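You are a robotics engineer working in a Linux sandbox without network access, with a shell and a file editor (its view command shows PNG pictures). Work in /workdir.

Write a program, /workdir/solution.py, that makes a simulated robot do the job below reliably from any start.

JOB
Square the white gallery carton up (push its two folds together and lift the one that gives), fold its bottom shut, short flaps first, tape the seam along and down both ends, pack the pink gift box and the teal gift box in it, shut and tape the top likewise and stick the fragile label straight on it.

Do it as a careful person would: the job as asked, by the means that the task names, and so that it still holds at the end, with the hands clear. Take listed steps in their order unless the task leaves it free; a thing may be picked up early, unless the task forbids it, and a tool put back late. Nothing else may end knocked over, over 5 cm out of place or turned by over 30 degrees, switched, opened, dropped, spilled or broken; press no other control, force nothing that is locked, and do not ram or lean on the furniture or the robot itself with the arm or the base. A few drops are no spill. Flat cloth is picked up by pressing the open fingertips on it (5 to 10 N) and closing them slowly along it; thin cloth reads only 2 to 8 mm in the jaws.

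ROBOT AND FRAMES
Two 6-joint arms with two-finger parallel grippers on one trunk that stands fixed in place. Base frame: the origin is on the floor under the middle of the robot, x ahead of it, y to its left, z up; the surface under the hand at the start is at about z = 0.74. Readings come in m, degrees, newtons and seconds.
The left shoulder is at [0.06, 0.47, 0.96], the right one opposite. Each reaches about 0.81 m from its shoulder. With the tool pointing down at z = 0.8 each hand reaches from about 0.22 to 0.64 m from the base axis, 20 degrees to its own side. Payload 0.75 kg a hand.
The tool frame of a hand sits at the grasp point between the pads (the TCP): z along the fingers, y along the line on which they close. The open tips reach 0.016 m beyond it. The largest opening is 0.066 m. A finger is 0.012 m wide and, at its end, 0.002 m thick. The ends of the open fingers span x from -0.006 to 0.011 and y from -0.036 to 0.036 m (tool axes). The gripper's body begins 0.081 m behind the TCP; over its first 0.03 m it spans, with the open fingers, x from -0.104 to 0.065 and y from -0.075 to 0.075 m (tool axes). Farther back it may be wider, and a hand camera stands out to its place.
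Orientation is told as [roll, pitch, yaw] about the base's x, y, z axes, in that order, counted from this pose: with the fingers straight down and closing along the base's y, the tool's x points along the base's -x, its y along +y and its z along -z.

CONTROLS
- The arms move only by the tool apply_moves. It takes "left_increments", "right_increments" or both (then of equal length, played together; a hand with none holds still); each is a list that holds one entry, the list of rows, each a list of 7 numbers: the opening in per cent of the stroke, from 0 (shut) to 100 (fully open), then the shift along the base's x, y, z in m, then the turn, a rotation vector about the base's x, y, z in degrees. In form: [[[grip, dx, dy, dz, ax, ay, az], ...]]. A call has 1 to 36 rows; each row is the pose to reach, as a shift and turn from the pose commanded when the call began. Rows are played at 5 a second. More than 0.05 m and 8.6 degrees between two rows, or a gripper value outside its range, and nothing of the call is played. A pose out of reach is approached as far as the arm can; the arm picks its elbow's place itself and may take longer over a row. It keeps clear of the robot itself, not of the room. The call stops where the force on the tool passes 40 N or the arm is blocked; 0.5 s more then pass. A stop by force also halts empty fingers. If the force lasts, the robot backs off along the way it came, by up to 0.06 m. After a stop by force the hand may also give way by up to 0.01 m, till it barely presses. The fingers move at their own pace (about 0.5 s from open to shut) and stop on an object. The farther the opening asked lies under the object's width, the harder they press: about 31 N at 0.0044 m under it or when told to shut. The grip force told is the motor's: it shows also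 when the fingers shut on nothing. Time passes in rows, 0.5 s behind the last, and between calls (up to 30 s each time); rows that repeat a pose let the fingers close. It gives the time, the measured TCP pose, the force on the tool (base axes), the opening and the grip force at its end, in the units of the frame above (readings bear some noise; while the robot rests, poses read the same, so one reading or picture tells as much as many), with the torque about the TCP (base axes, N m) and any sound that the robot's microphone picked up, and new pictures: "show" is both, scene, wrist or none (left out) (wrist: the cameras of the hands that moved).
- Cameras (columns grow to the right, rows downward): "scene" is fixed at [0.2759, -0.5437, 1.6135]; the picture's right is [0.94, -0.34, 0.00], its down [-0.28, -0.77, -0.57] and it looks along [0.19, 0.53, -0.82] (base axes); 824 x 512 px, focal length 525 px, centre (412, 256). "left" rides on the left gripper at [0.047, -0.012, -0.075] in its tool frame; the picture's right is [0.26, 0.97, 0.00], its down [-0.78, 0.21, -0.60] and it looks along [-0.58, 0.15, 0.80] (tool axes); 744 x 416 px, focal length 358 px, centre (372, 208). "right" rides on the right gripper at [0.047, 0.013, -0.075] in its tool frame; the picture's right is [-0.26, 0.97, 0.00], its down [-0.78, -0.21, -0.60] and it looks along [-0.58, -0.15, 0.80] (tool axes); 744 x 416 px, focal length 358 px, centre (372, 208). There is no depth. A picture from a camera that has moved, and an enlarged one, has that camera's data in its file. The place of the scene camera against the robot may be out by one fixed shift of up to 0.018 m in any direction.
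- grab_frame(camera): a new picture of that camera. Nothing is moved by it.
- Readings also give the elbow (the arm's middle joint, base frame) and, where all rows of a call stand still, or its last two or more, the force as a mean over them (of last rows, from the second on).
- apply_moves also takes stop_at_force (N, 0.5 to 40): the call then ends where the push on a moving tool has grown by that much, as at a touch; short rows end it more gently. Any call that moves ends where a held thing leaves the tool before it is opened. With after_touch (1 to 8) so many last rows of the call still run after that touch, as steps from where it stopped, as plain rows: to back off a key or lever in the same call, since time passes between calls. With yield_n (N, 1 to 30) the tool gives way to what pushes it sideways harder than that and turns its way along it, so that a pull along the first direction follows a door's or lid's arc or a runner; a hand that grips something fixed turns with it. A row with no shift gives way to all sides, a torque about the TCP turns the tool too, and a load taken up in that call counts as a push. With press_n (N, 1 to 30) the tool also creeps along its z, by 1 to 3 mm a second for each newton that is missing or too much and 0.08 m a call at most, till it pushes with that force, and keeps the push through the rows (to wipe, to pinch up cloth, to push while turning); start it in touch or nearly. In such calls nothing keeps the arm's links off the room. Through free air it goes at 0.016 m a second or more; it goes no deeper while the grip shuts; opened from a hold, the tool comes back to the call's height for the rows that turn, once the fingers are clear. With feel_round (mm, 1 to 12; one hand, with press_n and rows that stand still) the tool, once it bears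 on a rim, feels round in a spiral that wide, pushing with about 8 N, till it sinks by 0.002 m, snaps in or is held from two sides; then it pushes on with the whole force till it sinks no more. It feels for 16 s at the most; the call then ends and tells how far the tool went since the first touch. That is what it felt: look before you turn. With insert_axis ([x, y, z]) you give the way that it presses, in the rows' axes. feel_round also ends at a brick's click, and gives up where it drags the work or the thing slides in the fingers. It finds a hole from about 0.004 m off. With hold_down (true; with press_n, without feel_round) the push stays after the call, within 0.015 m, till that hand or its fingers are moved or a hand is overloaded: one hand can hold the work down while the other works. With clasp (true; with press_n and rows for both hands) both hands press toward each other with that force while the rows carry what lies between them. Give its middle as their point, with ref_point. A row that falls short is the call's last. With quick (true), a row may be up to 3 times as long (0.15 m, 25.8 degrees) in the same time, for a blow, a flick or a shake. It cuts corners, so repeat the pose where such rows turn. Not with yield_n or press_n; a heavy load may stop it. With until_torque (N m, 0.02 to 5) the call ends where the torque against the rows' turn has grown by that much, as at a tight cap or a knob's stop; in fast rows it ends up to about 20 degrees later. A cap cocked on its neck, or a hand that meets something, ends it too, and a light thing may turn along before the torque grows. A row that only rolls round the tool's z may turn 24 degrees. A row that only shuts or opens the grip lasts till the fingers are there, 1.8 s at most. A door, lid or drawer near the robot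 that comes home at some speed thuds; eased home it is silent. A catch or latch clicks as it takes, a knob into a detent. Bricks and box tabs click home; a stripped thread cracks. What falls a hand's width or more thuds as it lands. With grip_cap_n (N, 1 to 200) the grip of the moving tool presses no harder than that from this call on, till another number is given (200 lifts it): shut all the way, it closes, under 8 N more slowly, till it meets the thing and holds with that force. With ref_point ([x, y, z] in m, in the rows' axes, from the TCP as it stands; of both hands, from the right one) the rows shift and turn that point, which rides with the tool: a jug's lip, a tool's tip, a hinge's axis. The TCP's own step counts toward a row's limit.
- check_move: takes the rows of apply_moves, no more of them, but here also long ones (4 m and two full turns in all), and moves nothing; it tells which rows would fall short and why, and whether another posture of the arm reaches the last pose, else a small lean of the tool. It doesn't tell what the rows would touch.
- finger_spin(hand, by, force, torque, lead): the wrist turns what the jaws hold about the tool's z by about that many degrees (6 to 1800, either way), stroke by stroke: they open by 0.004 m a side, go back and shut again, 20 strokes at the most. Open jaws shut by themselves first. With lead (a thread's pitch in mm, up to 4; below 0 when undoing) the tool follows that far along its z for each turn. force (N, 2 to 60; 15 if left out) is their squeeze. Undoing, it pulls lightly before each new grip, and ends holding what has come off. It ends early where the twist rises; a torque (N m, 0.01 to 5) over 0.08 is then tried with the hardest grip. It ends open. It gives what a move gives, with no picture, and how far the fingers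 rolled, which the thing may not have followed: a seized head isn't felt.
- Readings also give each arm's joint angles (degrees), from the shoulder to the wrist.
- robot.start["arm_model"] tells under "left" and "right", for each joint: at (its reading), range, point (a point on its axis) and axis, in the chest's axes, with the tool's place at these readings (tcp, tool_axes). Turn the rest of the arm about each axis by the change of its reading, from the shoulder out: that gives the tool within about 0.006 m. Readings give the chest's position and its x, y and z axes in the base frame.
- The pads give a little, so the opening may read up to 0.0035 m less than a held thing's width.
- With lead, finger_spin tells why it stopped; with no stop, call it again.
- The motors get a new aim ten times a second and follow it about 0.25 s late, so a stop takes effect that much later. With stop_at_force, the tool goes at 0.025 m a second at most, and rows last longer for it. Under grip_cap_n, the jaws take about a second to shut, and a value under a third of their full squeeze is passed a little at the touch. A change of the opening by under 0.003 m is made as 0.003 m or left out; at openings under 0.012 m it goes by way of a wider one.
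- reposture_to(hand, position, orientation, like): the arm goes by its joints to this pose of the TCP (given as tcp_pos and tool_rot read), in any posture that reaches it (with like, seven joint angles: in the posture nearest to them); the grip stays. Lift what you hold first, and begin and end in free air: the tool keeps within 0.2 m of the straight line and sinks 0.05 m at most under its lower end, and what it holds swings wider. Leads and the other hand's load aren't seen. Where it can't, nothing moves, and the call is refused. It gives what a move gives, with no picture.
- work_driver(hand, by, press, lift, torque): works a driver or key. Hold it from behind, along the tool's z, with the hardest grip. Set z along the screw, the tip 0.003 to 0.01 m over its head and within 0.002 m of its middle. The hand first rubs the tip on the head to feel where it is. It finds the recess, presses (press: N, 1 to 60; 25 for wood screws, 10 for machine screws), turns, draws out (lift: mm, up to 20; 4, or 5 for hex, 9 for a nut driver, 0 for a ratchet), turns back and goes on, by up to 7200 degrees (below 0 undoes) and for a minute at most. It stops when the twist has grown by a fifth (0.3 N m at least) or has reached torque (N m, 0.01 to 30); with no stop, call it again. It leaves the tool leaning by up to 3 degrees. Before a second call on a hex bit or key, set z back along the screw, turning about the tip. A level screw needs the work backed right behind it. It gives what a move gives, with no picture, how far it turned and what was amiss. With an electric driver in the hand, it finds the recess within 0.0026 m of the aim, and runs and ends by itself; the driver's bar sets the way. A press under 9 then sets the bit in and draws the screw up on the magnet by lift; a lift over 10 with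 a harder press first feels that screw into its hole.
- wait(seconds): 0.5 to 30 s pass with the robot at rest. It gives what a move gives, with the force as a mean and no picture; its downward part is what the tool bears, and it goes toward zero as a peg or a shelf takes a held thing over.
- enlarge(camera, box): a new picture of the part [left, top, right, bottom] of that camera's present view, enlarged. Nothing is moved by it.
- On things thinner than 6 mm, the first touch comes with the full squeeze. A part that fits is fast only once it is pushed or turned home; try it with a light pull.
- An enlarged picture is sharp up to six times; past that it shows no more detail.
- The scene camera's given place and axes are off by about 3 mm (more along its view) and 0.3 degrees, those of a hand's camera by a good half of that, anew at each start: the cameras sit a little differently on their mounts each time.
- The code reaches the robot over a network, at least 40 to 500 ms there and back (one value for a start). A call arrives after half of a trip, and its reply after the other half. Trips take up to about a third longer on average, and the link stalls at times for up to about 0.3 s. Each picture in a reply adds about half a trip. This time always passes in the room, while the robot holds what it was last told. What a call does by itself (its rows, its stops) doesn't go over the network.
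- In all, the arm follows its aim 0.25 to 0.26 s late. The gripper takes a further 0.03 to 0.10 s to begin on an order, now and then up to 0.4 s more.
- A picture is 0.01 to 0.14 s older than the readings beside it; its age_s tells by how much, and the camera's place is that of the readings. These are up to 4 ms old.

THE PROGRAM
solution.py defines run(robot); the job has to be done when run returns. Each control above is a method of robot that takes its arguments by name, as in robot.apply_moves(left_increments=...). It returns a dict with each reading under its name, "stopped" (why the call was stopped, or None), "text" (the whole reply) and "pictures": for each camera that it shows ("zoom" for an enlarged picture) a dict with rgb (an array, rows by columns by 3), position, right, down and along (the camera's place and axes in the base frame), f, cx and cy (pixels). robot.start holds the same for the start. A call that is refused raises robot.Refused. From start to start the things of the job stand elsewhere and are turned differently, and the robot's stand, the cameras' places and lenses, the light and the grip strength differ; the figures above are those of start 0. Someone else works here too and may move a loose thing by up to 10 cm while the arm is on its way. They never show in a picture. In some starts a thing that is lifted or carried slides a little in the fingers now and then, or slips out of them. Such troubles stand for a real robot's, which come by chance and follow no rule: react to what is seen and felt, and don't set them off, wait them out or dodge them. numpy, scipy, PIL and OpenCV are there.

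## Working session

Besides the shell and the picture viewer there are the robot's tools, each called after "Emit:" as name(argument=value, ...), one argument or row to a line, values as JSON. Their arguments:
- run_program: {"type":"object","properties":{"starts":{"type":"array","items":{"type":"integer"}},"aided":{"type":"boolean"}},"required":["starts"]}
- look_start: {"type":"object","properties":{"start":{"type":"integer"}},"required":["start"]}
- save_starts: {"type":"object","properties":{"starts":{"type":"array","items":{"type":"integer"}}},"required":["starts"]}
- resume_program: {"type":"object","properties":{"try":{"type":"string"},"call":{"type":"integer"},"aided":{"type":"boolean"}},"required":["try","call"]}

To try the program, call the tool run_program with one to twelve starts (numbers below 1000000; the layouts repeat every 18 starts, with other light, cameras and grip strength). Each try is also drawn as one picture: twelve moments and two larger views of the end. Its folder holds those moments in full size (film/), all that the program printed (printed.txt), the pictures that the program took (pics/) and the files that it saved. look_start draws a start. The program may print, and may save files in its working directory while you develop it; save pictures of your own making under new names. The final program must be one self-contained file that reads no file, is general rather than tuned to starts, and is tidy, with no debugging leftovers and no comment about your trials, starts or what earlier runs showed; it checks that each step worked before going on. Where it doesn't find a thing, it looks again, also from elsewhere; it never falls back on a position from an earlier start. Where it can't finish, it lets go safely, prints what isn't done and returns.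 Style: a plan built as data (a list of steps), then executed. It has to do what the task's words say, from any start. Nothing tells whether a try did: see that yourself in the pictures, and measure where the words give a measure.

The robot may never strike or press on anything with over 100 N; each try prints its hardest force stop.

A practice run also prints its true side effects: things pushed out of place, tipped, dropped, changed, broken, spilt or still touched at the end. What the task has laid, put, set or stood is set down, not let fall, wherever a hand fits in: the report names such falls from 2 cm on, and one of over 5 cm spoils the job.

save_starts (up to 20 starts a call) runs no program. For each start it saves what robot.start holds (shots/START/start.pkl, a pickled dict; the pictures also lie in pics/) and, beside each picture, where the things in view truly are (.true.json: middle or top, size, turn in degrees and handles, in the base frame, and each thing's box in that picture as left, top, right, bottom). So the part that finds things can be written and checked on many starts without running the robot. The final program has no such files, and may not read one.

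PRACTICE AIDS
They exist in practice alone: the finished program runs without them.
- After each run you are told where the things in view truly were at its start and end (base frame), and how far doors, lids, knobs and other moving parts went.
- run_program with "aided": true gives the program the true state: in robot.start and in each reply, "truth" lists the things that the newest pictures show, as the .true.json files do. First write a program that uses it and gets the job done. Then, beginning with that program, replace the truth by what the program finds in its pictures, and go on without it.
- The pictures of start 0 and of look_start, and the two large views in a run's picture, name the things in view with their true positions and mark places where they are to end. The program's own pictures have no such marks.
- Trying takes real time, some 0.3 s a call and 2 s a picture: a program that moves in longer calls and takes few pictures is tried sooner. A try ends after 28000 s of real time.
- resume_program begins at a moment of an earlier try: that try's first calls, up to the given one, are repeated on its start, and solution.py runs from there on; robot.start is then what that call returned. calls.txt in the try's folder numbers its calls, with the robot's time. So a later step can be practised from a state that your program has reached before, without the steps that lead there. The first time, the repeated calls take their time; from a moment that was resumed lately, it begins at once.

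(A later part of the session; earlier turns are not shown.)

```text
truly, parts that move: white gallery carton left bottom flap turns from 90 (shut) to 0 (open) degrees: 0 at the start, -0.1 to 159.6 on the way, 89.7 at the end; white gallery carton front bottom flap turns from 90 (shut) to 0 (open) degrees: 0 at the start, -1.5 to 90.7 on the way, 90 at the end; white gallery carton left wall turns from 90 (shut) to 0 (open) degrees: 2 at the start, 2 to 135 on the way, 88.2 at the end; white gallery carton back bottom flap turns from 90 (shut) to 0 (open) degrees: 0 at the start, -1.5 to 90.8 on the way, 90 at the end; white gallery carton right bottom flap turns from 90 (shut) to 0 (open) degrees: -0 at the start, -0 to 158.1 on the way, 89.7 at the end; white gallery carton left top flap turns from 90 (shut) to 0 (open) degrees: 0 at the start, 0 to 153.2 on the way, 93.2 at the end; white gallery carton back wall turns from 90 (shut) to 0 (open) degrees: 178 at the start, 45 to 178 on the way, 91.8 at the end; white gallery carton front top flap turns from 90 (shut) to 0 (open) degrees: 0 at the start, -0.7 to 90.5 on the way, 90.5 at the end
pack the pink gift box: the pink gift box is not properly in the right hand
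pack the pink gift box: the pink gift box is not properly in the left hand
pack the pink gift box: the pink gift box is not properly in the left hand
The carton is packed, taped and labelled.

start 127: the program ran to its end; ended at 1145 s after 555 calls; force stops 0; side effects: none; picture: runs/137_start127/film.png
truly, at the start (base frame, m): white gallery carton middle [0.52, -0.17, 0.742], turned -90.0 degrees; pink gift box middle [0.409, 0.09, 0.757], turned -75.0 degrees; white gallery carton inside top [0.475, -0.17, 0.813], turned -90.0 degrees; teal gift box middle [0.528, 0.114, 0.757], turned -74.0 degrees; fragile label middle [0.648, 0.107, 0.815], turned -89.0 degrees; white gallery carton left bottom flap middle [0.438, -0.14, 0.748], turned to 0.0 degrees (shut 90.0, open 0.0); white gallery carton front bottom flap middle [0.434, -0.17, 0.742], turned to 0.0 degrees (shut 90.0, open 0.0); white gallery carton back bottom flap middle [0.434, -0.31, 0.751], turned to 0.0 degrees (shut 90.0, open 0.0); white gallery carton left wall middle [0.52, -0.14, 0.748], turned to 2.0 degrees (shut 90.0, open 0.0); white gallery carton right bottom flap middle [0.438, -0.34, 0.744], turned to -0.0 degrees (shut 90.0, open 0.0); white gallery carton back wall middle [0.52, -0.31, 0.751], turned to 178.0 degrees (shut 90.0, open 0.0); white gallery carton right wall middle [0.52, -0.34, 0.744], turned to 2.0 degrees (shut 90.0, open 0.0); white gallery carton left top flap middle [0.602, -0.14, 0.748], turned to 0.0 degrees (shut 90.0, open 0.0); white gallery carton front top flap middle [0.606, -0.17, 0.742], turned to 0.0 degrees (shut 90.0, open 0.0); label feeder middle [0.674, 0.107, 0.777], turned -89.0 degrees
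truly, at the end (base frame, m): white gallery carton middle [0.49, -0.101, 0.861], turned 135.0 degrees; pink gift box middle [0.409, 0.09, 0.757], turned -75.0 degrees; white gallery carton inside top [0.439, -0.152, 0.906], turned 135.0 degrees; teal gift box middle [0.528, 0.114, 0.757], turned -74.0 degrees; fragile label middle [0.648, 0.107, 0.815], turned -89.0 degrees; red tape gun middle [0.523, -0.6, 0.769], turned -11.0 degrees; white gallery carton back wall middle [0.386, -0.2, 0.861], turned to 91.7 degrees (shut 90.0, open 0.0); white gallery carton back bottom flap middle [0.411, -0.174, 0.912], turned to 90.4 degrees (shut 90.0, open 0.0); white gallery carton left bottom flap middle [0.486, -0.196, 0.904], turned to 97.0 degrees (shut 90.0, open 0.0); white gallery carton left wall middle [0.51, -0.222, 0.861], turned to 88.3 degrees (shut 90.0, open 0.0); white gallery carton back top flap middle [0.386, -0.2, 0.775], turned to 0.2 degrees (shut 90.0, open 0.0); white gallery carton left top flap middle [0.51, -0.222, 0.779], turned to 0.0 degrees (shut 90.0, open 0.0); white gallery carton front bottom flap middle [0.465, -0.126, 0.912], turned to 90.6 degrees (shut 90.0, open 0.0); white gallery carton right bottom flap middle [0.39, -0.104, 0.906], turned to 93.2 degrees (shut 90.0, open 0.0); white gallery carton right wall middle [0.365, -0.079, 0.861], turned to 88.3 degrees (shut 90.0, open 0.0)
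truly, parts that move: white gallery carton left bottom flap turns from 90 (shut) to 0 (open) degrees: 0 at the start, 0 to 159.8 on the way, 97 at the end; white gallery carton front bottom flap turns from 90 (shut) to 0 (open) degrees: 0 at the start, -1.5 to 90.7 on the way, 90.6 at the end; white gallery carton back bottom flap turns from 90 (shut) to 0 (open) degrees: 0 at the start, -1.5 to 90.5 on the way, 90.4 at the end; white gallery carton left wall turns from 90 (shut) to 0 (open) degrees: 2 at the start, 2 to 135 on the way, 88.3 at the end; white gallery carton right bottom flap turns from 90 (shut) to 0 (open) degrees: -0 at the start, -0 to 154.8 on the way, 93.2 at the end; white gallery carton back wall turns from 90 (shut) to 0 (open) degrees: 178 at the start, 45 to 178 on the way, 91.7 at the end; white gallery carton right wall turns from 90 (shut) to 0 (open) degrees: 2 at the start, 2 to 135 on the way, 88.3 at the end; white gallery carton left top flap turns from 90 (shut) to 0 (open) degrees: 0 at the start, 0 to 0 on the way, 0 at the end
tape the bottom: stopped in row 10 (right hand): the held thing left the tool; the commanded pose is now the measured one
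Not done: tape the bottom; turn the carton over; pack the pink gift box; pack the teal gift box; stand the carton with its top up; fold the short flaps of the top; fold the long flaps of the top; tape the top; put the gun back; lay the label on; press the label down
```

```bash
cd /workdir && ls && ls runs | tail -15 && wc -l src/*.py && cat src/n_tape.py
```

```text
__pycache__
dev
pics
runs
shots
solution.py
src
src_098
src_106
src_112
src_117
src_126
src_137
start0
132_start117
133_start111
134_start113
135_start114
136_start114
137_start118
137_start119
137_start120
137_start121
137_start122
137_start123
137_start124
137_start125
137_start126
137_start127
   156 src/a_geom.py
   110 src/b_arm.py
    84 src/c_view.py
   199 src/d_rig.py
   177 src/e_space.py
    85 src/f_mover.py
   279 src/g_things.py
   173 src/h_sight.py
   253 src/i_eyes.py
   128 src/j_hands.py
   135 src/k_square.py
   119 src/l_turn.py
   145 src/m_fold.py
   282 src/n_tape.py
   309 src/o_pack.py
   104 src/p_job.py
  2738 total


# ------------------------------------------------------------------- taping

GUN_GRIP = vec(-0.042, -0.017, 0)
GUN_TAIL, GUN_NOSE = vec(-0.136, -0.017, 0), vec(0.155, -0.017, 0)    # held by its tail, the gun swings freely
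GUN_SLANTS = [(lean, pitch) for lean in (0, 7, -7) for pitch in (35, 44, 27, 19, 10)]    # of the hand that takes it
GUN_SUNK = Frame(GUN_GRIP, aimed(0, 54, 180))    # lifted, the gun sinks till its handle meets the hand
GUN_PLAY = 0.005, 0.001, 0.005, 1, 5, 3    # how far it may shift and turn in the fingers
GUN_TWISTED = 0.0243    # the opening of the fingers
TWIST_BY_OPENING = (0.0001, 0.0004, 0.002), (0, 3, 7)    # as the gun twists, it forces the fingers apart
TRAILING = 18    # with this lean the roller follows the hand like a caster
GUN_PARKED = -0.54    # no farther left than this, it is clear of the carton's way
OVER_END, OVER_TOP = LENGTH / 2 + CARD + ROLLER_RADIUS, LID + ROLLER_RADIUS    # the roller's axis, in touch


class Taping(Folding):
    """Runs a strip up the far end wall, along the seam and down the near end wall."""

    def __init__(self, robot):
        super().__init__(robot)
        self.gun_home = None
        self.strips = {'bottom': 0, 'top': 0}    # each further strip is pressed on harder

    def take_gun(self):
        def taking_the_gun(lean, pitch):
            grip = self.things['gun'].frame @ Frame(GUN_GRIP, rx(lean) @ aimed(0, pitch, 180))
            return [backed(grip, 0.07), grip, grip + Z * 0.06, grip + Z * 0.15]

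        if 'gun' not in self.things:
            return
        way = Way('right', taking_the_gun, GUN_SLANTS, STROKE)
        try:
            option, = self.close_in('gun', way)
        except NoPosture:
            self.right_gun()
            option, = self.close_in('gun', way)
        path = taking_the_gun(*option)
        self.gun_home = self.gun_home or self.things['gun'].frame
        self.things['gun'].tumbled = False
        self.go('right', path[1], 0.015)
        self.settle('right')
        self.take('right', 'gun', (0.016, 0.025), 16)
        self.go('right', path[2:], 0.012)
        self.go('right', 0.0, hold=2, options={'grip_cap_n': FULL_GRIP})
        self.hold('right', 'gun', self.held['right'].thing, GUN_SUNK)

    def right_gun(self):
        """Takes a gun that lies badly by the end of its handle, lets it hang from there, and lays it down anew."""
        def raising(gun, roll, low, high):
            """The hand, while it raises the lying gun onto its nose and off the table."""
            nose, axis = gun(GUN_NOSE) * vec(1, 1, 0) + Z * TABLE_TOP, np.cross(Z, gun.R[:, 0])
            arc = [Frame(nose + spin(axis * 84 * t) @ (gun(GUN_TAIL) - nose),
                         aimed(heading(gun.R[:, 1]) - 90, low + (high - low) * t, roll)) for t in np.linspace(0, 1, 8)]
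            return [backed(arc[0], 0.07), *arc, arc[-1] + Z * 0.03]

        def place(turn):
            return Frame(vec(0.46, GUN_PARKED, self.things['gun'].frame.p[2]), rz(turn))

        def righting_the_gun(turn, roll, low, high, way):
            gun = self.things['gun'].frame
            up, down = raising(gun, roll, low, high), raising(place(turn), roll, 0, 45)
            start, spot = heading(gun.R[:, 1]) - 90, vec(0.42, GUN_PARKED, down[-1].p[2])
            turning = [Frame(spot, aimed(yaw, 0, roll))
                       for yaw in start + np.linspace(0, (turn - start) % 360 - way, 7)]
            return up + turning + down[::-1]

        option, = self.close_in('gun', Way('right', righting_the_gun, list(itertools.product(
            (0, 25), (0, 180), (0, 20, -20, 40, -40), (0, 25, -25, 50, -50), (0, 360))), STROKE))
        path, goal = righting_the_gun(*option), place(option[0])
        self.go('right', path[1], 0.015)
        self.settle('right')
        self.take('right', 'gun', (0.014, 0.025), 16)
        self.go('right', path[2:-2], 0.012)
        self.go('right', path[-2] + Z * 0.002, 0.008, hold=2)
        self.release('right', STROKE, goal)
        self.go('right', path[-1])

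    def see_gun(self):
        _, gun, grip = self.held['right']
        self.hold('right', 'gun', gun, grip + Y * (GUN_GRIP[1] - grip.p[1]))
        return self.see_held('right', GUN_PLAY, ('scene', 'left'), (0, -10, 10, -20))

    def lay_gun(self, place):
        """The nose touches down first, and the handle turns level in the fingers."""
        def laying_the_gun(lean, pitch):
            grip = place @ Frame(self.held['right'].grip.p * vec(1, 1, 0), rx(lean) @ aimed(0, pitch, 180))
            return [grip + Z * 0.15, grip + Z * 0.06, grip + Z * 0.002, backed(grip, 0.07)]

        path = laying_the_gun(*self.approach('right', laying_the_gun, GUN_SLANTS, None, ('table',)))
        self.go('right', path[1:3], 0.008, hold=2, options={'grip_cap_n': 16})
        self.release('right', STROKE, place)
        self.go('right', path[3])

    def gun_is_home(self):
        return self.see('gun').frame.near(self.gun_home, 0.025, 12)

    def return_gun(self):
        self.take_gun()
        self.lay_gun(self.gun_home)

    def is_taped(self):
        """Each short piece of the strip has to show in some view; the tape's gloss can hide it from one."""
        if not self.strips[self.end]:
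            return False
        frame = self.see('carton').level()
        pieces = ([frame @ Frame(vec(x, 0, LID)) for x in np.linspace(-0.094, 0.094, 12)]
                  + [frame @ Frame(vec(way * (LENGTH / 2 + CARD), 0, z), ry(90 * way))
                     for way in (-1, 1) for z in (0.008, 0.025, 0.041)])
        points = np.array([piece(grid((-0.003, 0.003), (-0.015, 0.015), 0.006)) for piece in pieces])
        taped = np.zeros(len(pieces), bool)
        for camera, way in (('scene', 0), ('right', -1), ('left', 1)):
            if camera == 'scene':
                self.clear_view(points.reshape(-1, 3))
                view = self.picture(camera, 'carton', points.reshape(-1, 3))
            else:
                view = self.look(camera, 'carton', frame(0.08 * way, 0, 0.04), 0.24, frame.R @ unit(Z + X * way), 20)
                self.rest(camera)
            facing = np.array([unit(view.frame.p - piece.p) @ piece.R[:, 2] > 0.35 for piece in pieces])
            shown = view.shows(points.reshape(-1, 3)).reshape(points.shape[:2])
            taped |= facing & ((shown * view.likeness('tape', view.project(points))).mean(1) > 0.7)
            if taped[:12].sum() < 4:
                self.least_fold(LONG)
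                break
        return taped.all()

    def tape(self):
        def hold(roll, pitch, height=0.0):
            frame = self.things['carton'].frame
            return placed(frame(0.066, 0, LID + height), frame.R @ aimed(180, pitch, roll), TIP)

        def holding_the_flaps(*option):
            return [hold(*option, height) for height in (0.075, 0.03, 0)]

        self.take_gun()
        where, = self.close_in('carton', Way('left', holding_the_flaps, [
            (roll, pitch) for pitch in (45, 55) for roll in (0, 180)], STROKE))
        self.go('left', [hold(*where, 0.04), hold(*where, 0.015)], 0.005)
        self.press('left', hold(*where), -Z * 14)
        if abs(self.things['carton'].frame.local(self.pose('left')(TIP))[2] - LID) > 0.008:
            raise Trouble('the long flaps are not held down')
        self.expect_flaps({side: 90 for side in LONG})
        self.glance('carton', 'left')
        self.strips[self.end] += 1
        for leg in (self.tape_far_wall, self.tape_seam, self.tape_near_wall):
            try:
                leg(min(1.4, 0.8 + 0.2 * self.strips[self.end]))
            except Slipped:
                raise
            except Trouble:
                with contextlib.suppress(Trouble):
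                    self.come_off(0.015, OVER_TOP + 0.015)
                raise
        self.lift_off('left', 0.06)
        self.rest('left')
        home = self.gun_home
        self.lay_gun(home + Y * min(0, GUN_PARKED - home.p[1]) if self.end == 'bottom' else home)

    def nose(self, x, z, lean, twist=0, force=Z * 0):
        """The hand that has the gun's roller at this place of the carton, pushing with this force.
        The gun leans toward the near end; under load it twists in the fingers."""
        frame, grip = self.things['carton'].level(), self.held['right'].grip
        gun = placed(vec(x, 0, z), ry(lean) @ np.column_stack([-Z, -X, Y]), GUN_ROLLER)
        hand = frame @ gun @ grip.turned(rz(-twist), grip.p)
        return self.pressing('right', hand, frame.R @ force, grip.local(GUN_ROLLER)) if force.any() else hand

    def roller(self, twist=0):
        """Where the roller is, in the carton's frame."""
        grip = self.held['right'].grip
        in_hand = grip.turned(rz(-twist), grip.p).local(GUN_ROLLER)
        return self.things['carton'].level().local(self.pose('right')(in_hand))

    def roll(self, *frames):
        """Moves the gun in short pieces; the fingers are forced open if it catches."""
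        for frame in frames:
            self.go('right', frame, 0.004, turn=3)
            if self.width('right') > GUN_TWISTED:
                raise Trouble('the gun has caught on the carton')

    def roll_to(self, x, z, lean, twist, force):
        """Rolls to a place under load, and makes up what the arm misses it by along the face."""
        aim = place = vec(x, 0, z)
        for _ in range(3):
            self.roll(self.nose(aim[0], aim[2], lean, twist, force))
            miss = (place - self.roller(twist)) * np.abs(np.cross(unit(force), Y))
            if np.abs(miss).max() < 0.004:
                return
            aim = aim + np.clip(0.8 * miss, -0.01, 0.01)

    def hover(self, *place):
        """Brings the roller exactly to a place in the air."""
        self.see_gun()
        self.roll(self.nose(*place))
        self.settle('right')

    def come_off(self, outward, height):
        """Takes the roller from where it truly is out from a wall, and up to this height.
        At the far wall the gun leans less as it rises; a stretched arm takes its own friction for a push."""
        (x, y, z), pose, frame = self.roller(), self.pose('right'), self.things['carton'].level()
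        outward *= np.sign(x) * (abs(x) > LENGTH / 2 and z < OVER_TOP)
        self.go('right', [pose.turned(spin(frame.R[:, 1] * turn * (outward < 0)), frame(x, y, z))
                          + frame.R @ vec(outward, 0, up) for turn, up in ((4, 0.004), (16, max(0.01, height - z)))],
                0.008)

    def steepest(self, path, leans):
        """The first of these leans at which the right hand follows the path with ease."""
        ranking = self.choose('right', path, [(lean,) for lean in leans], None, ('carton', 'left'), free_start=False)
        return max((lean for score, (lean,), _ in ranking if score > min(0.4, 0.9 * ranking[0][0])), key=abs)

    def tape_far_wall(self, push):
        def starting_the_strip(lean):
            return [self.nose(-OVER_END - 0.025, 0.025, lean), self.nose(-OVER_END - 0.006, -0.002, lean),
                    self.nose(-OVER_END, 0.05, lean, 3), self.nose(-0.1, OVER_TOP, 0), self.nose(0, OVER_TOP, TRAILING)]

        lean = self.steepest(starting_the_strip, range(-58, -36, 3))
        self.approach('right', starting_the_strip, [(lean,)], None, ('carton', 'left'))
        if not self.see_gun():
            raise Trouble('the gun was not seen in the hand')
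        self.hover(-OVER_END - 0.006, 0, lean)
        for z in (0.002, 0.023, 0.04):
            self.roll_to(-OVER_END, z, lean, 2.5, X * 7 * push)
        self.come_off(0.005, OVER_TOP + 0.008)
        self.roll(self.nose(-OVER_END, OVER_TOP + 0.014, -25), self.nose(-0.095, OVER_TOP + 0.016, TRAILING))

    def tape_seam(self, push):
        """Halfway, the tape holds the flaps, and the left hand makes way."""
        def along(*xs):
            self.roll(*[self.nose(x, top, TRAILING, 0, force) for x in xs])

        self.hover(-0.086, OVER_TOP + 0.006, TRAILING)
        self.roll(self.nose(-0.086, OVER_TOP - 0.008, TRAILING))
        top, force = np.clip(self.roller()[2], OVER_TOP - 0.008, OVER_TOP + 0.004), -Z * 10 * push
        self.roll_to(-0.092, top, TRAILING, 0.5, force)
        if self.roller()[2] < top - 0.008:
            raise Trouble('the gun has run off the carton')
        along(-0.07, -0.038, -0.005)
        self.go('left', [self.pose('left') + self.things['carton'].level().R @ vec(x, 0, z)
                         for x, z in ((0, 0.005), (0.02, 0.025))], 0.01)
        self.rest('left')
        along(0.03, 0.065)
        self.roll_to(0.095, top, TRAILING, 0.5, force)
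        self.roll(self.nose(0.098, top + 0.01, 35))

    def steady_carton(self, lean):
        """The left hand presses on the carton beside the tape, clear of the gun's way down the near wall.
        Its fingers stand on edge; their thin ends would dig into the card."""
        frame = self.things['carton'].level()

        def steadying_the_carton(x, y, yaw, pitch, roll):
            steady = placed(frame(x, y, LID), frame.R @ aimed(yaw, pitch, roll), TIP)
            return [steady + Z * 0.03, steady]

        way = [self.nose(OVER_END, z, angle) for z, angle in ((0.05, lean), (0, lean), (0, 35))]
        rows = self.arms['right'].follow([self.aim('right')] + way, self.goal['right'])
        with self.keeping_clear([self.own_boxes('right', q) for q in rows]):
            _, steady = steadying_the_carton(*self.approach('left', steadying_the_carton, list(itertools.product(
                (0.05, 0.025, 0), (-0.045, -0.052), (130, 120, 140), (50, 60), (180, 0))), 0.0))
        self.go('left', steady + Z * 0.008, 0.01)
        self.press('left', steady, -Z * 14)

    def tape_near_wall(self, push):
        """The roller sets in as high as it holds without climbing the corner.
        At the end the gun tips back onto its blade."""
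        def ending_the_strip(lean):
            return [self.nose(OVER_END + 0.008, z, lean) for z in (OVER_TOP + 0.008, 0)]

        lean, force = self.steepest(ending_the_strip, range(75, 50, -3)), -X * 8 * push
        self.roll(self.nose(0.105, OVER_TOP + 0.008, lean), self.nose(OVER_END + 0.008, OVER_TOP, lean))
        self.steady_carton(lean)
        self.hover(OVER_END + 0.006, 0.05, lean)
        unloaded = self.width('right')
        for top in (0.044, 0.037, 0.03, 0.023):
            self.roll(self.nose(OVER_END + 0.006, top, lean), self.nose(OVER_END - 0.003, top, lean),
                      self.nose(OVER_END, top, lean, -1.5, force))
            twist = np.interp(self.width('right') - unloaded, *TWIST_BY_OPENING)
            if self.roller(-twist) @ (X - Z) > OVER_END - OVER_TOP + 0.0045:
                break
            self.roll(self.nose(OVER_END - 0.015, OVER_TOP, lean), self.nose(OVER_END + 0.008, OVER_TOP, lean))
        for z in (top - 0.018, top - 0.038):
            self.roll_to(OVER_END, z, lean, -2, force)
        self.roll(*[self.nose(OVER_END, z, angle, 0, -X * 2) for angle in (lean, 35)])
        self.go('right', [self.nose(OVER_END + 0.03, z, 30), self.nose(OVER_END + 0.03, 0.12, 20)], 0.01)
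```

```bash
cd /workdir && for s in 118 120 123 127; do echo "== $s"; ls runs/137_start$s; cat runs/137_start$s/printed.txt | tail -40; done
```

```text
== 118
calls.txt
film
film.png
pics
printed.txt
solution.py
turn the carton over: no free way was found for the arm
turn the carton over: no free way was found for the arm
turn the carton over: no free way was found for the arm
turn the carton over: no free way was found for the arm
turn the carton over: no free way was found for the arm
turn the carton over: no free way was found for the arm
turn the carton over: no free way was found for the arm
Not done: turn the carton over; pack the pink gift box; pack the teal gift box; stand the carton with its top up; fold the short flaps of the top; fold the long flaps of the top; tape the top; put the gun back; lay the label on; press the label down
== 120
calls.txt
film
film.png
pics
printed.txt
solution.py
Not done: tape the bottom; turn the carton over; pack the pink gift box; pack the teal gift box; stand the carton with its top up; fold the short flaps of the top; fold the long flaps of the top; tape the top; put the gun back; lay the label on; press the label down
== 123
calls.txt
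film
film.png
pics
printed.txt
solution.py
tape the bottom: the move was stopped: stopped in row 4 (right hand): the force on the tool passed its limit at 40 N (the readings are from after the stop); the commanded pose is now the measured one
tape the bottom: the move was stopped: stopped in row 4 (right hand): the force on the tool passed its limit at 40 N (the readings are from after the stop); the commanded pose is now the measured one
Not done: tape the bottom; turn the carton over; pack the pink gift box; pack the teal gift box; stand the carton with its top up; fold the short flaps of the top; fold the long flaps of the top; tape the top; put the gun back; lay the label on; press the label down
== 127
calls.txt
film
film.png
pics
printed.txt
solution.py
tape the bottom: stopped in row 10 (right hand): the held thing left the tool; the commanded pose is now the measured one
Not done: tape the bottom; turn the carton over; pack the pink gift box; pack the teal gift box; stand the carton with its top up; fold the short flaps of the top; fold the long flaps of the top; tape the top; put the gun back; lay the label on; press the label down
```

```bash
cd /workdir && cat src/a_geom.py src/d_rig.py src/f_mover.py src/j_hands.py
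```

```text
"""Squares a flat carton up, tapes its bottom, packs two gift boxes, tapes its top and labels it.

The job is the list PLAN at the end. Each step has a check, made from fresh pictures, and an act that is
repeated till the check holds. Things are found by fitting the edges of their shapes to the pictures.
Lengths are in metres and angles in degrees.
"""
import contextlib
import copy
import itertools
import re
from collections import namedtuple
from functools import cached_property

import cv2
import numpy as np
from scipy.optimize import least_squares
from scipy.spatial.transform import Rotation

# ---------------------------------------------------------------- geometry

X, Y, Z = np.eye(3)
DOWN = np.diag([-1.0, 1.0, -1.0])    # tool axes with the fingers straight down


class Trouble(Exception):
    """A step could not be done or did not work."""


class Slipped(Trouble):
    """A held thing has left the hand."""


class NoPosture(Trouble):
    """A hand cannot follow any of the paths offered."""


def vec(*values):
    return np.array(values, float)


def unit(v):
    v = np.asarray(v, float)
    return v / np.linalg.norm(v, axis=-1, keepdims=True)


def about(axis, degrees):
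    """Rotation matrices about a coordinate axis, for one angle or many."""
    a = np.radians(degrees)
    m = np.zeros(np.shape(a) + (3, 3))
    i, j = (axis + 1) % 3, (axis + 2) % 3
    m[..., axis, axis] = 1
    m[..., i, i] = m[..., j, j] = np.cos(a)
    m[..., j, i] = np.sin(a)
    m[..., i, j] = -np.sin(a)
    return m


def rx(degrees):
    return about(0, degrees)


def ry(degrees):
    return about(1, degrees)


def rz(degrees):
    return about(2, degrees)


def spin(rotvec):
    return Rotation.from_rotvec(rotvec, degrees=True).as_matrix()


def rotvec(matrix):
    return Rotation.from_matrix(matrix).as_rotvec(degrees=True)


def angle_between(a, b):
    return np.linalg.norm(rotvec(b @ a.T))


def blend(a, b, t):
    return spin(t * rotvec(b @ a.T)) @ a


def wrap(degrees, period=360):
    return (degrees + period / 2) % period - period / 2


def cosd(degrees):
    return np.cos(np.radians(degrees))


def sind(degrees):
    return np.sin(np.radians(degrees))


def heading(v):
    return np.degrees(np.arctan2(v[1], v[0]))


def aimed(yaw, pitch=0.0, roll=0.0):
    """Tool axes with the fingers raised by pitch from straight down toward yaw."""
    return rz(yaw) @ ry(-pitch) @ DOWN @ rz(roll)


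def tool_axes(along, closing):
    """Tool axes from the way the fingers point and the line on which they close."""
    z = unit(along)
    y = unit(closing - z * np.dot(closing, z))
    return np.column_stack([np.cross(y, z), y, z])


class Frame:
    """A place and axes; calling it maps its own coordinates to the parent's."""

    def __init__(self, p, R=np.eye(3)):
        self.p, self.R = np.array(p, float), np.array(R, float)

    def __call__(self, *point):
        return self.p + np.asarray(point[0] if len(point) == 1 else point, float) @ self.R.T

    def __matmul__(self, other):
        return Frame(self(other.p), self.R @ other.R)

    def __add__(self, shift):
        return Frame(self.p + shift, self.R)

    def __sub__(self, shift):
        return Frame(self.p - shift, self.R)

    def local(self, points):
        return (np.asarray(points, float) - self.p) @ self.R

    def inverse(self):
        return Frame(-self.p @ self.R, self.R.T)

    def turned(self, R, pivot):
        return Frame(pivot + R @ (self.p - pivot), R @ self.R)

    def righted(self, up):
        """The frame, turned the shortest way till this direction points up."""
        return Frame(self.p, Rotation.align_vectors(Z, up)[0].as_matrix() @ self.R)

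    def near(self, other, distance, degrees):
        return np.linalg.norm(self.p - other.p) < distance and angle_between(self.R, other.R) < degrees

    def toward(self, other, t):
        return Frame(self.p + (other.p - self.p) * t, blend(self.R, other.R, t))


def placed(point, R, tool_point):
    """The tool frame with axes R that has its own tool_point at point."""
    return Frame(point - R @ tool_point, R)


# ------------------------------------------------------------------ motion

class Drive:
    """How far each joint's order has to lead it against sag and friction; learnt on the way."""

    def __init__(self):
        self.up, self.down = JOINT_FRICTION.copy(), -JOINT_FRICTION
        self.way = np.zeros(6)         # the way each joint last went, from -1 to 1
        self.learnt_at = np.full(6, 999.0)

    def order(self, q, way):
        return q - joint_sag(q) + (1 + way) / 2 * self.up + (1 - way) / 2 * self.down

    def learn(self, q, miss):
        miss = 0.6 * np.clip(miss, -1.5, 1.5) * (np.abs(self.way) > 0.8)
        elsewhere = np.abs(q - self.learnt_at).max() > 8
        self.up += miss * ((self.way > 0) | elsewhere)
        self.down += miss * ((self.way < 0) | elsewhere)
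        middle, half = (self.up + self.down) / 2, (self.up - self.down) / 2
        half = np.clip(half, 0.4 * JOINT_FRICTION, 1.8 * JOINT_FRICTION)
        self.up, self.down, self.learnt_at = middle + half, middle - half, q


class Rig:
    """Moves the hands to true poses."""

    def __init__(self, robot):
        self.robot, self.reading = robot, dict(robot.start)
        self.arms = {h: Arm(h) for h in HANDS}
        self.drives = {h: Drive() for h in HANDS}
        self.goal = {h: self.q(h) for h in HANDS}         # joint readings aimed at
        self.command = {h: self.read_pose(h) for h in HANDS}    # what the robot was last told
        self.adrift = set(HANDS)                          # hands whose command is known only roughly
        self.opening = {h: STROKE for h in HANDS}
        self.loads = {h: None for h in HANDS}             # boxes that ride on a tool, in its axes
        self.scene_errors = np.zeros(6)

    def call(self, name, **arguments):
        try:
            reply = getattr(self.robot, name)(**arguments)
        except self.robot.Refused as refusal:
            raise Trouble(f'{name} was refused: {refusal}')
        self.reading.update(reply)
        return reply

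    def read_pose(self, h):
        R = Rotation.from_euler('xyz', self.reading[h + '_tool_rot'], degrees=True).as_matrix()
        return Frame(self.reading[h + '_tcp_pos'], R @ DOWN)

    def q(self, h):
        """The joint readings, refined by the tool pose, which is told more finely."""
        coarse = np.delete(np.array(self.reading[h + '_joint angles'], float), 2)
        pose = self.read_pose(h)
        fine = self.arms[h].solve_nominal(pose.p, pose.R)
        return next((q for q in (fine, flipped(fine)) if np.abs(q - coarse).max() < 0.5), coarse)

    def pose(self, h):
        return self.arms[h].pose(self.q(h))

    def aim(self, h):
        return self.arms[h].pose(self.goal[h])

    def force(self, h):
        return np.array(self.reading[h + '_ft_force'], float)

    def pressing(self, h, frame, force, point=TIP):
        """The pose to aim at so that the hand, stopped at frame, pushes with this force."""
        arm = self.arms[h]
        q = min(arm.solve([frame])[:, 0], key=lambda q: np.abs(wrap(q - self.goal[h])).sum())
        if not np.isfinite(q).all():
            raise Trouble(f'the {h} hand cannot reach {frame.p.round(3)}')
        return arm.pose(q + arm.give(q, point) @ force)

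    def width(self, h):
        return self.reading[h + '_gripper_width']

    def view(self, camera, picture=None):
        picture = picture or self.call('grab_frame', camera=camera)['pictures'][camera]
        view = View(picture) if camera == 'scene' else View(picture, self.arms[camera], self.q(camera))
        view.frame = view.camera(self.scene_errors if camera == 'scene' else self.arms[camera].errors)
        return view

    def repose(self, h, q):
        """Goes to joint readings by an absolute order, after which the command is known exactly.
        Tells whether the robot took the order."""
        pose = self.arms[h].nominal(q - joint_sag(q))
        rpy = Rotation.from_matrix(pose.R @ DOWN).as_euler('xyz', degrees=True)
        try:
            self.call('reposture_to', hand=h, position=pose.p.tolist(), orientation=rpy.tolist(),
                      like=np.insert(q, 2, 0).tolist())
        except Trouble:
            return False
        self.command[h], self.goal[h], self.drives[h].way = pose, q, np.zeros(6)
        self.adrift.discard(h)
        return True

    def orders(self, tracks):
        """Rows of {hand: (ordered pose, opening, joint angles, way)}, each short enough to be played."""
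        last = {h: (self.command[h], self.opening[h], self.goal[h], self.drives[h].way) for h in tracks}
        rows = []
        for i in range(len(next(iter(tracks.values()))[0])):
            row = {}
            for h, (joints, openings) in tracks.items():
                step, way = joints[i] - last[h][2], last[h][3]
                way = way + (np.sign(step) - way) * (1 - np.exp(-(step / 0.03) ** 2))
                row[h] = self.arms[h].nominal(self.drives[h].order(joints[i], way)), openings[i], joints[i], way
            n = 1 + int(max(max(np.linalg.norm(row[h][0].p - last[h][0].p) / 0.049,
                                angle_between(row[h][0].R, last[h][0].R) / 8.4) for h in row))
            rows += [{h: (last[h][0].toward(row[h][0], k / n), *row[h][1:]) for h in row} for k in range(1, n + 1)]
            last = row
        return rows

    def play(self, tracks, hold=0, **options):
        """Plays {hand: (rows of joint angles, openings)}, then stands for hold rows."""
        rows = self.orders(tracks)
        rows += rows[-1:] * hold
        while rows:
            part = rows[:-(-len(rows) // -(-len(rows) // 36))]
            increments = {h + '_increments': [[[float(np.clip(100 * row[h][1] / STROKE, 0, 100)),
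                                                *(row[h][0].p - self.command[h].p).tolist(),
                                                *rotvec(row[h][0].R @ self.command[h].R.T).tolist()] for row in part]]
                          for h in tracks}
            reply = self.call('apply_moves', **increments, **options)
            stopped = reply['stopped']
            self.adrift |= {h for h in HANDS if stopped or f'{h} hand out of reach' in reply['text']}
            if not stopped:
                for h in tracks:
                    self.command[h], self.opening[h], self.goal[h], self.drives[h].way = part[-1][h]
                rows = rows[len(part):]
                continue
            found = re.search(r'row (\d+)', stopped)
            played = int(np.clip(int(found.group(1)), 1, len(part))) if found else 1
            for h in tracks:
                self.opening[h], self.goal[h], self.drives[h].way = part[played - 1][h][1], self.q(h), np.zeros(6)
                self.command[h] = self.arms[h].nominal(self.goal[h] - joint_sag(self.goal[h]))
            if 'left the tool' not in stopped:
                raise Trouble(f'the move was stopped: {stopped}')
            for h in tracks:
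                if self.loads[h] is not None and self.call('wait', seconds=1.5)[h + '_gripper_width'] < 0.015:
                    raise Slipped(stopped)
            rows = rows[played:]    # nothing is lost: a flap has slipped free, or the load has only shifted
            if rows:
                rows = self.orders({h: ([row[h][2] for row in rows], [row[h][1] for row in rows]) for h in tracks})

    def move(self, step=0.03, turn=5.5, hold=0, options=None, **paths):
        """Moves one hand or both along straight pieces. A waypoint is a Frame,
        an opening, or both as a pair; the hands reach their n-th waypoints together."""
        paths = {h: w if isinstance(w, list) else [w] for h, w in paths.items()}
        now = {h: (self.aim(h), self.opening[h]) for h in paths}
        frames, openings = {h: [now[h][0]] for h in paths}, {h: [] for h in paths}
        for i in range(max(map(len, paths.values()))):
            then = {}
            for h, path in paths.items():
                w = path[min(i, len(path) - 1)]
                then[h] = w if isinstance(w, tuple) else (w, now[h][1]) if isinstance(w, Frame) else (now[h][0], w)
            n = max(1, *(int(np.ceil(max(np.linalg.norm(then[h][0].p - now[h][0].p) / step,
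                                         angle_between(now[h][0].R, then[h][0].R) / turn) - 1e-6)) for h in paths))
            for h in paths:
                for t in np.arange(1, n + 1) / n:
                    frames[h].append(now[h][0].toward(then[h][0], t))
                    openings[h].append(now[h][1] + (then[h][1] - now[h][1]) * t)
            now = then
        tracks = {h: (self.arms[h].follow(frames[h], self.goal[h])[1:], openings[h]) for h in paths}
        self.play(tracks, hold, **(options or {}))

    def sweep(self, h, corners, opening=None):
        """Follows straight pieces in joint space. Rows cannot take the wrist through its straight posture."""
        arm, rows, q = self.arms[h], [], self.goal[h]
        for corner in corners:
            line = q + (corner - q) * np.linspace(0, 1, 41)[:, None]
            _, _, p, R = arm.chain(line)
            cost = np.max([np.linalg.norm(np.diff(p, axis=0), axis=1) / 0.034,
                           np.linalg.norm(rotvec(R[1:] @ R[:-1].transpose(0, 2, 1)), axis=1) / 6.0,
                           np.abs(np.diff(line, axis=0)).max(1) / 8.0], axis=0) + 1e-9
            total = np.r_[0, np.cumsum(cost)]
            n = int(np.ceil(total[-1]))
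            rows += [q + (corner - q) * np.interp(total[-1] * (k + 1) / n, total, np.linspace(0, 1, 41))
                     for k in range(n)]
            q = corner
        opening = self.opening[h] if opening is None else opening
        for straight, run in itertools.groupby(range(len(rows)), lambda i: abs(rows[i][4]) < 8):
            run = list(run)
            if not (straight and self.repose(h, rows[min(run[-1] + 1, len(rows) - 1)])):
                self.play({h: ([rows[i] for i in run], [opening] * len(run))})

    def settle(self, *hands, within=0.001, tries=3):
        """Removes what is left of the tracking error, in free air."""
        for _ in range(tries):
            tracks = {}
            for h in hands:
                q, goal = self.q(h), self.goal[h]
                if np.abs(self.aim(h)(TIP) - self.pose(h)(TIP)).max() > within:
                    self.drives[h].learn(q, goal - q)
                    tracks[h] = [goal], [self.opening[h]]
                    self.goal[h] = np.where(np.abs(goal - q) > JOINT_PLAY, q, goal)
            if not tracks:
                return
            self.play(tracks)

class Mover(Rig):
    """Finds postures and ways for the hands among the things on the table."""

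    def __init__(self, robot):
        super().__init__(robot)
        self.things = {}    # what stands on the table, by name

    def tool(self, h, opening=None, skip=0):
        hand = hand_boxes(self.opening[h] if opening is None else opening, skip)
        return hand if self.loads[h] is None else Boxes.join([hand, self.loads[h]])

    def surroundings(self, h, ignore=()):
        parts = [TRUNK] + [thing.boxes() for name, thing in self.things.items() if name not in ignore]
        if 'table' not in ignore:
            parts.append(TABLE)
        if other(h) not in ignore:
            parts.append(arm_boxes(self.arms[other(h)], self.goal[other(h)], self.tool(other(h))))
        return Boxes.join(parts)

    @contextlib.contextmanager
    def keeping_clear(self, parts):
        """Plans made meanwhile also avoid these boxes."""
        self.things['reserved'] = Thing(Frame(Z * 0), Boxes.join(parts))
        try:
            yield
        finally:
            del self.things['reserved']

    def rate(self, h, frames, tool, around):
        """The better wrist posture for a path, as (score, joints); a score under 0 rules it out."""
        best = -np.inf, None
        for q in self.arms[h].solve(frames):
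            if not leeway(q).min() > 1:
                continue
            swing = np.abs(np.diff(q[:, 3], prepend=q[0, 3]))[np.abs(q[:, 4]) < 20].max(initial=0)
            ease = min(leeway(q).min() / 12, (np.abs(q[[0, -1], 4]).min() - 8) / 15, (q[:, 2].min() - 22) / 22,
                       (45 - swing) / 30)
            if ease < 0:
                continue
            score = min(1, ease, arm_boxes(self.arms[h], q, tool).gaps(around, 0.02).min() / 0.015)
            score *= 1 - np.abs(q[0] - self.goal[h]).sum() / 4000
            if score > best[0]:
                best = score, q
        return best

    def choose(self, h, path, options, opening=None, ignore=(), skip=2, free_start=True):
        """Ranks the options as (score, option, joints). Each path(*option) has to begin in free air;
        later on, the ignored things and the fingers' first skip slices don't count."""
        tool, around = self.tool(h, opening, skip), self.surroundings(h, ignore)
        whole, everything = self.tool(h, opening), self.surroundings(h) if free_start else around
        rated = []
        for i, option in enumerate(options):
            score, q = self.rate(h, path(*option), tool, around)
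            if score > 0 and arm_boxes(self.arms[h], q[:1], whole).gaps(everything, 0.01)[0] > 0.001:
                rated.append((score * (1 - 0.15 * i / len(options)), option, q))
        if not rated:
            raise NoPosture(f'the {h} hand has no posture for {path.__name__.replace("_", " ")}')
        return sorted(rated, key=lambda r: -r[0])

    def travel(self, h, q, opening=None):
        """Goes to these joint readings round whatever is in the way."""
        if h in self.adrift:
            self.repose(h, self.q(h))
        if opening is not None and opening < self.opening[h]:
            self.move(**{h: opening})
        tool, around = self.tool(h, opening), self.surroundings(h)
        if np.abs(q - self.goal[h]).max() > 0.01:
            route = find_route(self.goal[h], q, lambda rows: arm_boxes(self.arms[h], rows, tool).gaps(around, 0.02))
            self.sweep(h, route, opening)
        if h in self.adrift or np.abs(self.q(h) - q).max() > 10:
            self.repose(h, q)
        if opening is not None and opening != self.opening[h]:
            self.move(**{h: opening})

    def approach(self, h, path, options, opening=None, ignore=(), skip=2):
        """Goes to the beginning of the best path, and gives its option."""
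        _, option, q = self.choose(h, path, options, opening, ignore, skip)[0]
        self.travel(h, q[0], opening)
        return option

    def room(self, name, frames, thing=None):
        """The least gap between the thing at these frames and the other things."""
        others = [one.boxes() for other_name, one in self.things.items() if other_name not in (name, 'clutter')]
        p, R = np.array([f.p for f in frames]), np.array([f.R for f in frames])
        return (thing or self.things[name]).own_shape().carried(p, R).gaps(Boxes.join([TRUNK] + others)).min()
# ---------------------------------------------------------------- handling

Held = namedtuple('Held', 'name thing grip')    # grip: the tool's frame in the thing's
Way = namedtuple('Way', 'hand path options opening ignore skip', defaults=((), 2))    # as for Mover.choose
LEAD, TRAIL = vec(0.0005, 0, 0.017), vec(0.01, 0, 0.017)    # the two corners of a finger's end
FULL_GRIP = 200


def backed(frame, distance):
    return frame - frame.R[:, 2] * distance


def touching(point, R):
    """The tool frame that has the lowest corner of its shut fingers at the point."""
    corners = [corner + Y * y for corner in (LEAD, TRAIL) for y in (-0.002, 0.002)]
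    return placed(point, R, min(corners, key=lambda corner: R[2] @ corner))


class Hands(Eyes):
    """Takes hold of things and lets them go."""

    def go(self, h, path, step=0.02, **pace):
        self.move(step, **pace, **{h: path})

    def close_in(self, name, *ways):
        """Takes the hands to the beginnings of their best paths to a thing and looks again from there,
        till the thing has stayed in its place. Gives the paths' options."""
        hands, doubted = [way.hand for way in ways], False
        for _ in range(5):
            chosen = [self.approach(h, path, offer() if callable(offer) else offer, opening, (name, *ignore), skip)
                      for h, path, offer, opening, ignore, skip in ways]
            self.settle(*hands, tries=1)
            if not self.glance(name, *hands) and not doubted:
                doubted = self.see(name)
                continue
            starts = {way.hand: way.path(*option)[0] for way, option in zip(ways, chosen)}
            if all(starts[h].near(self.aim(h), 0.015, 8) for h in hands):
                self.move(0.02, **starts)
                self.settle(*hands)
                return chosen
        raise Trouble(f'the {name} does not stay in its place')

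    def take(self, h, name, widths, force=FULL_GRIP):
        """Shuts the fingers on a thing, which has to read between these widths."""
        self.go(h, 0.0, hold=3 if force == FULL_GRIP else 5, options={'grip_cap_n': force})
        if not widths[0] <= self.width(h) <= widths[1]:
            raise Trouble(f'the {name} is not properly in the {h} hand')
        thing = self.things.pop(name)
        self.hold(h, name, thing, thing.frame.inverse() @ self.aim(h))

    def hold(self, h, name, thing, grip):
        self.held[h], self.loads[h] = Held(name, thing, grip), thing.own_shape().at(grip.inverse())

    def carried(self, h):
        """The thing in this hand, where it is now."""
        return self.held[h].thing.at(self.aim(h) @ self.held[h].grip.inverse())

    def see_held(self, h, play, cameras, swings=(0,)):
        """Measures how a thing sits in the hand, and tells whether it was seen there.
        Play is how far it may have shifted and turned, in tool axes; it may also have swung about the pads."""
        name, thing, grip = self.held[h]
        points, pose = self.carried(h).edges()[0], self.pose(h)
        views = [self.picture(camera, name, points) for camera in cameras]
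        fits = []
        for swing in swings:
            fits.append(Fit(lambda p: thing.at(pose @ Frame(p[:3], spin(p[3:] + Y * swing)) @ grip.inverse()),
                            play, views))
            if fits[-1].borne > SURE:
                break
        fit = max(fits, key=lambda fit: fit.borne)
        if fit.borne > 0.45:
            self.hold(h, name, thing, fit.thing.frame.inverse() @ pose)
        return fit.borne > 0.45

    def release(self, h, opening, place=None):
        """Opens the fingers; the thing is then expected at this place, or on the table under the hand."""
        thing = self.carried(h)
        self.things[self.held.pop(h).name] = thing.at(place) if place else thing.on_table()
        self.loads[h] = None
        self.go(h, opening, hold=2)

    def put_down(self, h, place):
        def setting_it_down():
            return [frame + Z * 0.05, frame]

        frame = place @ self.held[h].grip
        self.approach(h, setting_it_down, [()], None, ('table',))
        self.go(h, frame + Z * 0.002, 0.008, hold=2)
        self.release(h, STROKE, place)
        self.go(h, backed(frame, 0.07))

    def tip_height(self, h):
        """How far the shut fingers end above the table."""
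        pose = self.pose(h)
        return pose.p[2] - touching(Z * TABLE_TOP, pose.R).p[2]

    def press(self, h, frame, force):
        self.go(h, self.pressing(h, frame, force), 0.005, hold=1)

    def feel_down(self, h, frame):
        """Goes down to the frame in short steps, and no farther than to a firm touch; a folded arm is stiff."""
        start = self.aim(h)
        for t in np.linspace(0.4, 1, 7):
            self.go(h, start.toward(frame, t), 0.004, hold=1)
            if self.force(h)[2] > 16:
                return

    def lift_off(self, h, height=0.05):
        """Takes a pressing hand straight up from where it truly is."""
        frame = self.pose(h)
        self.go(h, [frame + Z * 0.005, frame + Z * height], 0.01)

    def withdraw(self, h):
        """Gets the hand clear of whatever it is near, and takes it to its place of rest."""
        now, tool, around = self.pose(h), self.tool(h), self.surroundings(h)
        if self.own_boxes(h, self.q(h)[None]).gaps(around)[0] < 0.008:
            back, best = -now.R[:, 2], (-np.inf, None)
            for way in (back, Z, unit(back + Z), unit(back * vec(1, 1, 0) + Z * 0.1)):
                frames = [now + way * distance for distance in np.linspace(0, 0.1, 11)]
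                try:
                    q = self.arms[h].follow(frames, self.q(h))
                except Trouble:
                    continue
                clearance = arm_boxes(self.arms[h], q, tool).gaps(around, 0.01).sum()
                best = max(best, (clearance, frames), key=lambda b: b[0])
            if best[1]:
                self.go(h, [now, best[1][-1]], 0.012)
        self.rest(h)
```

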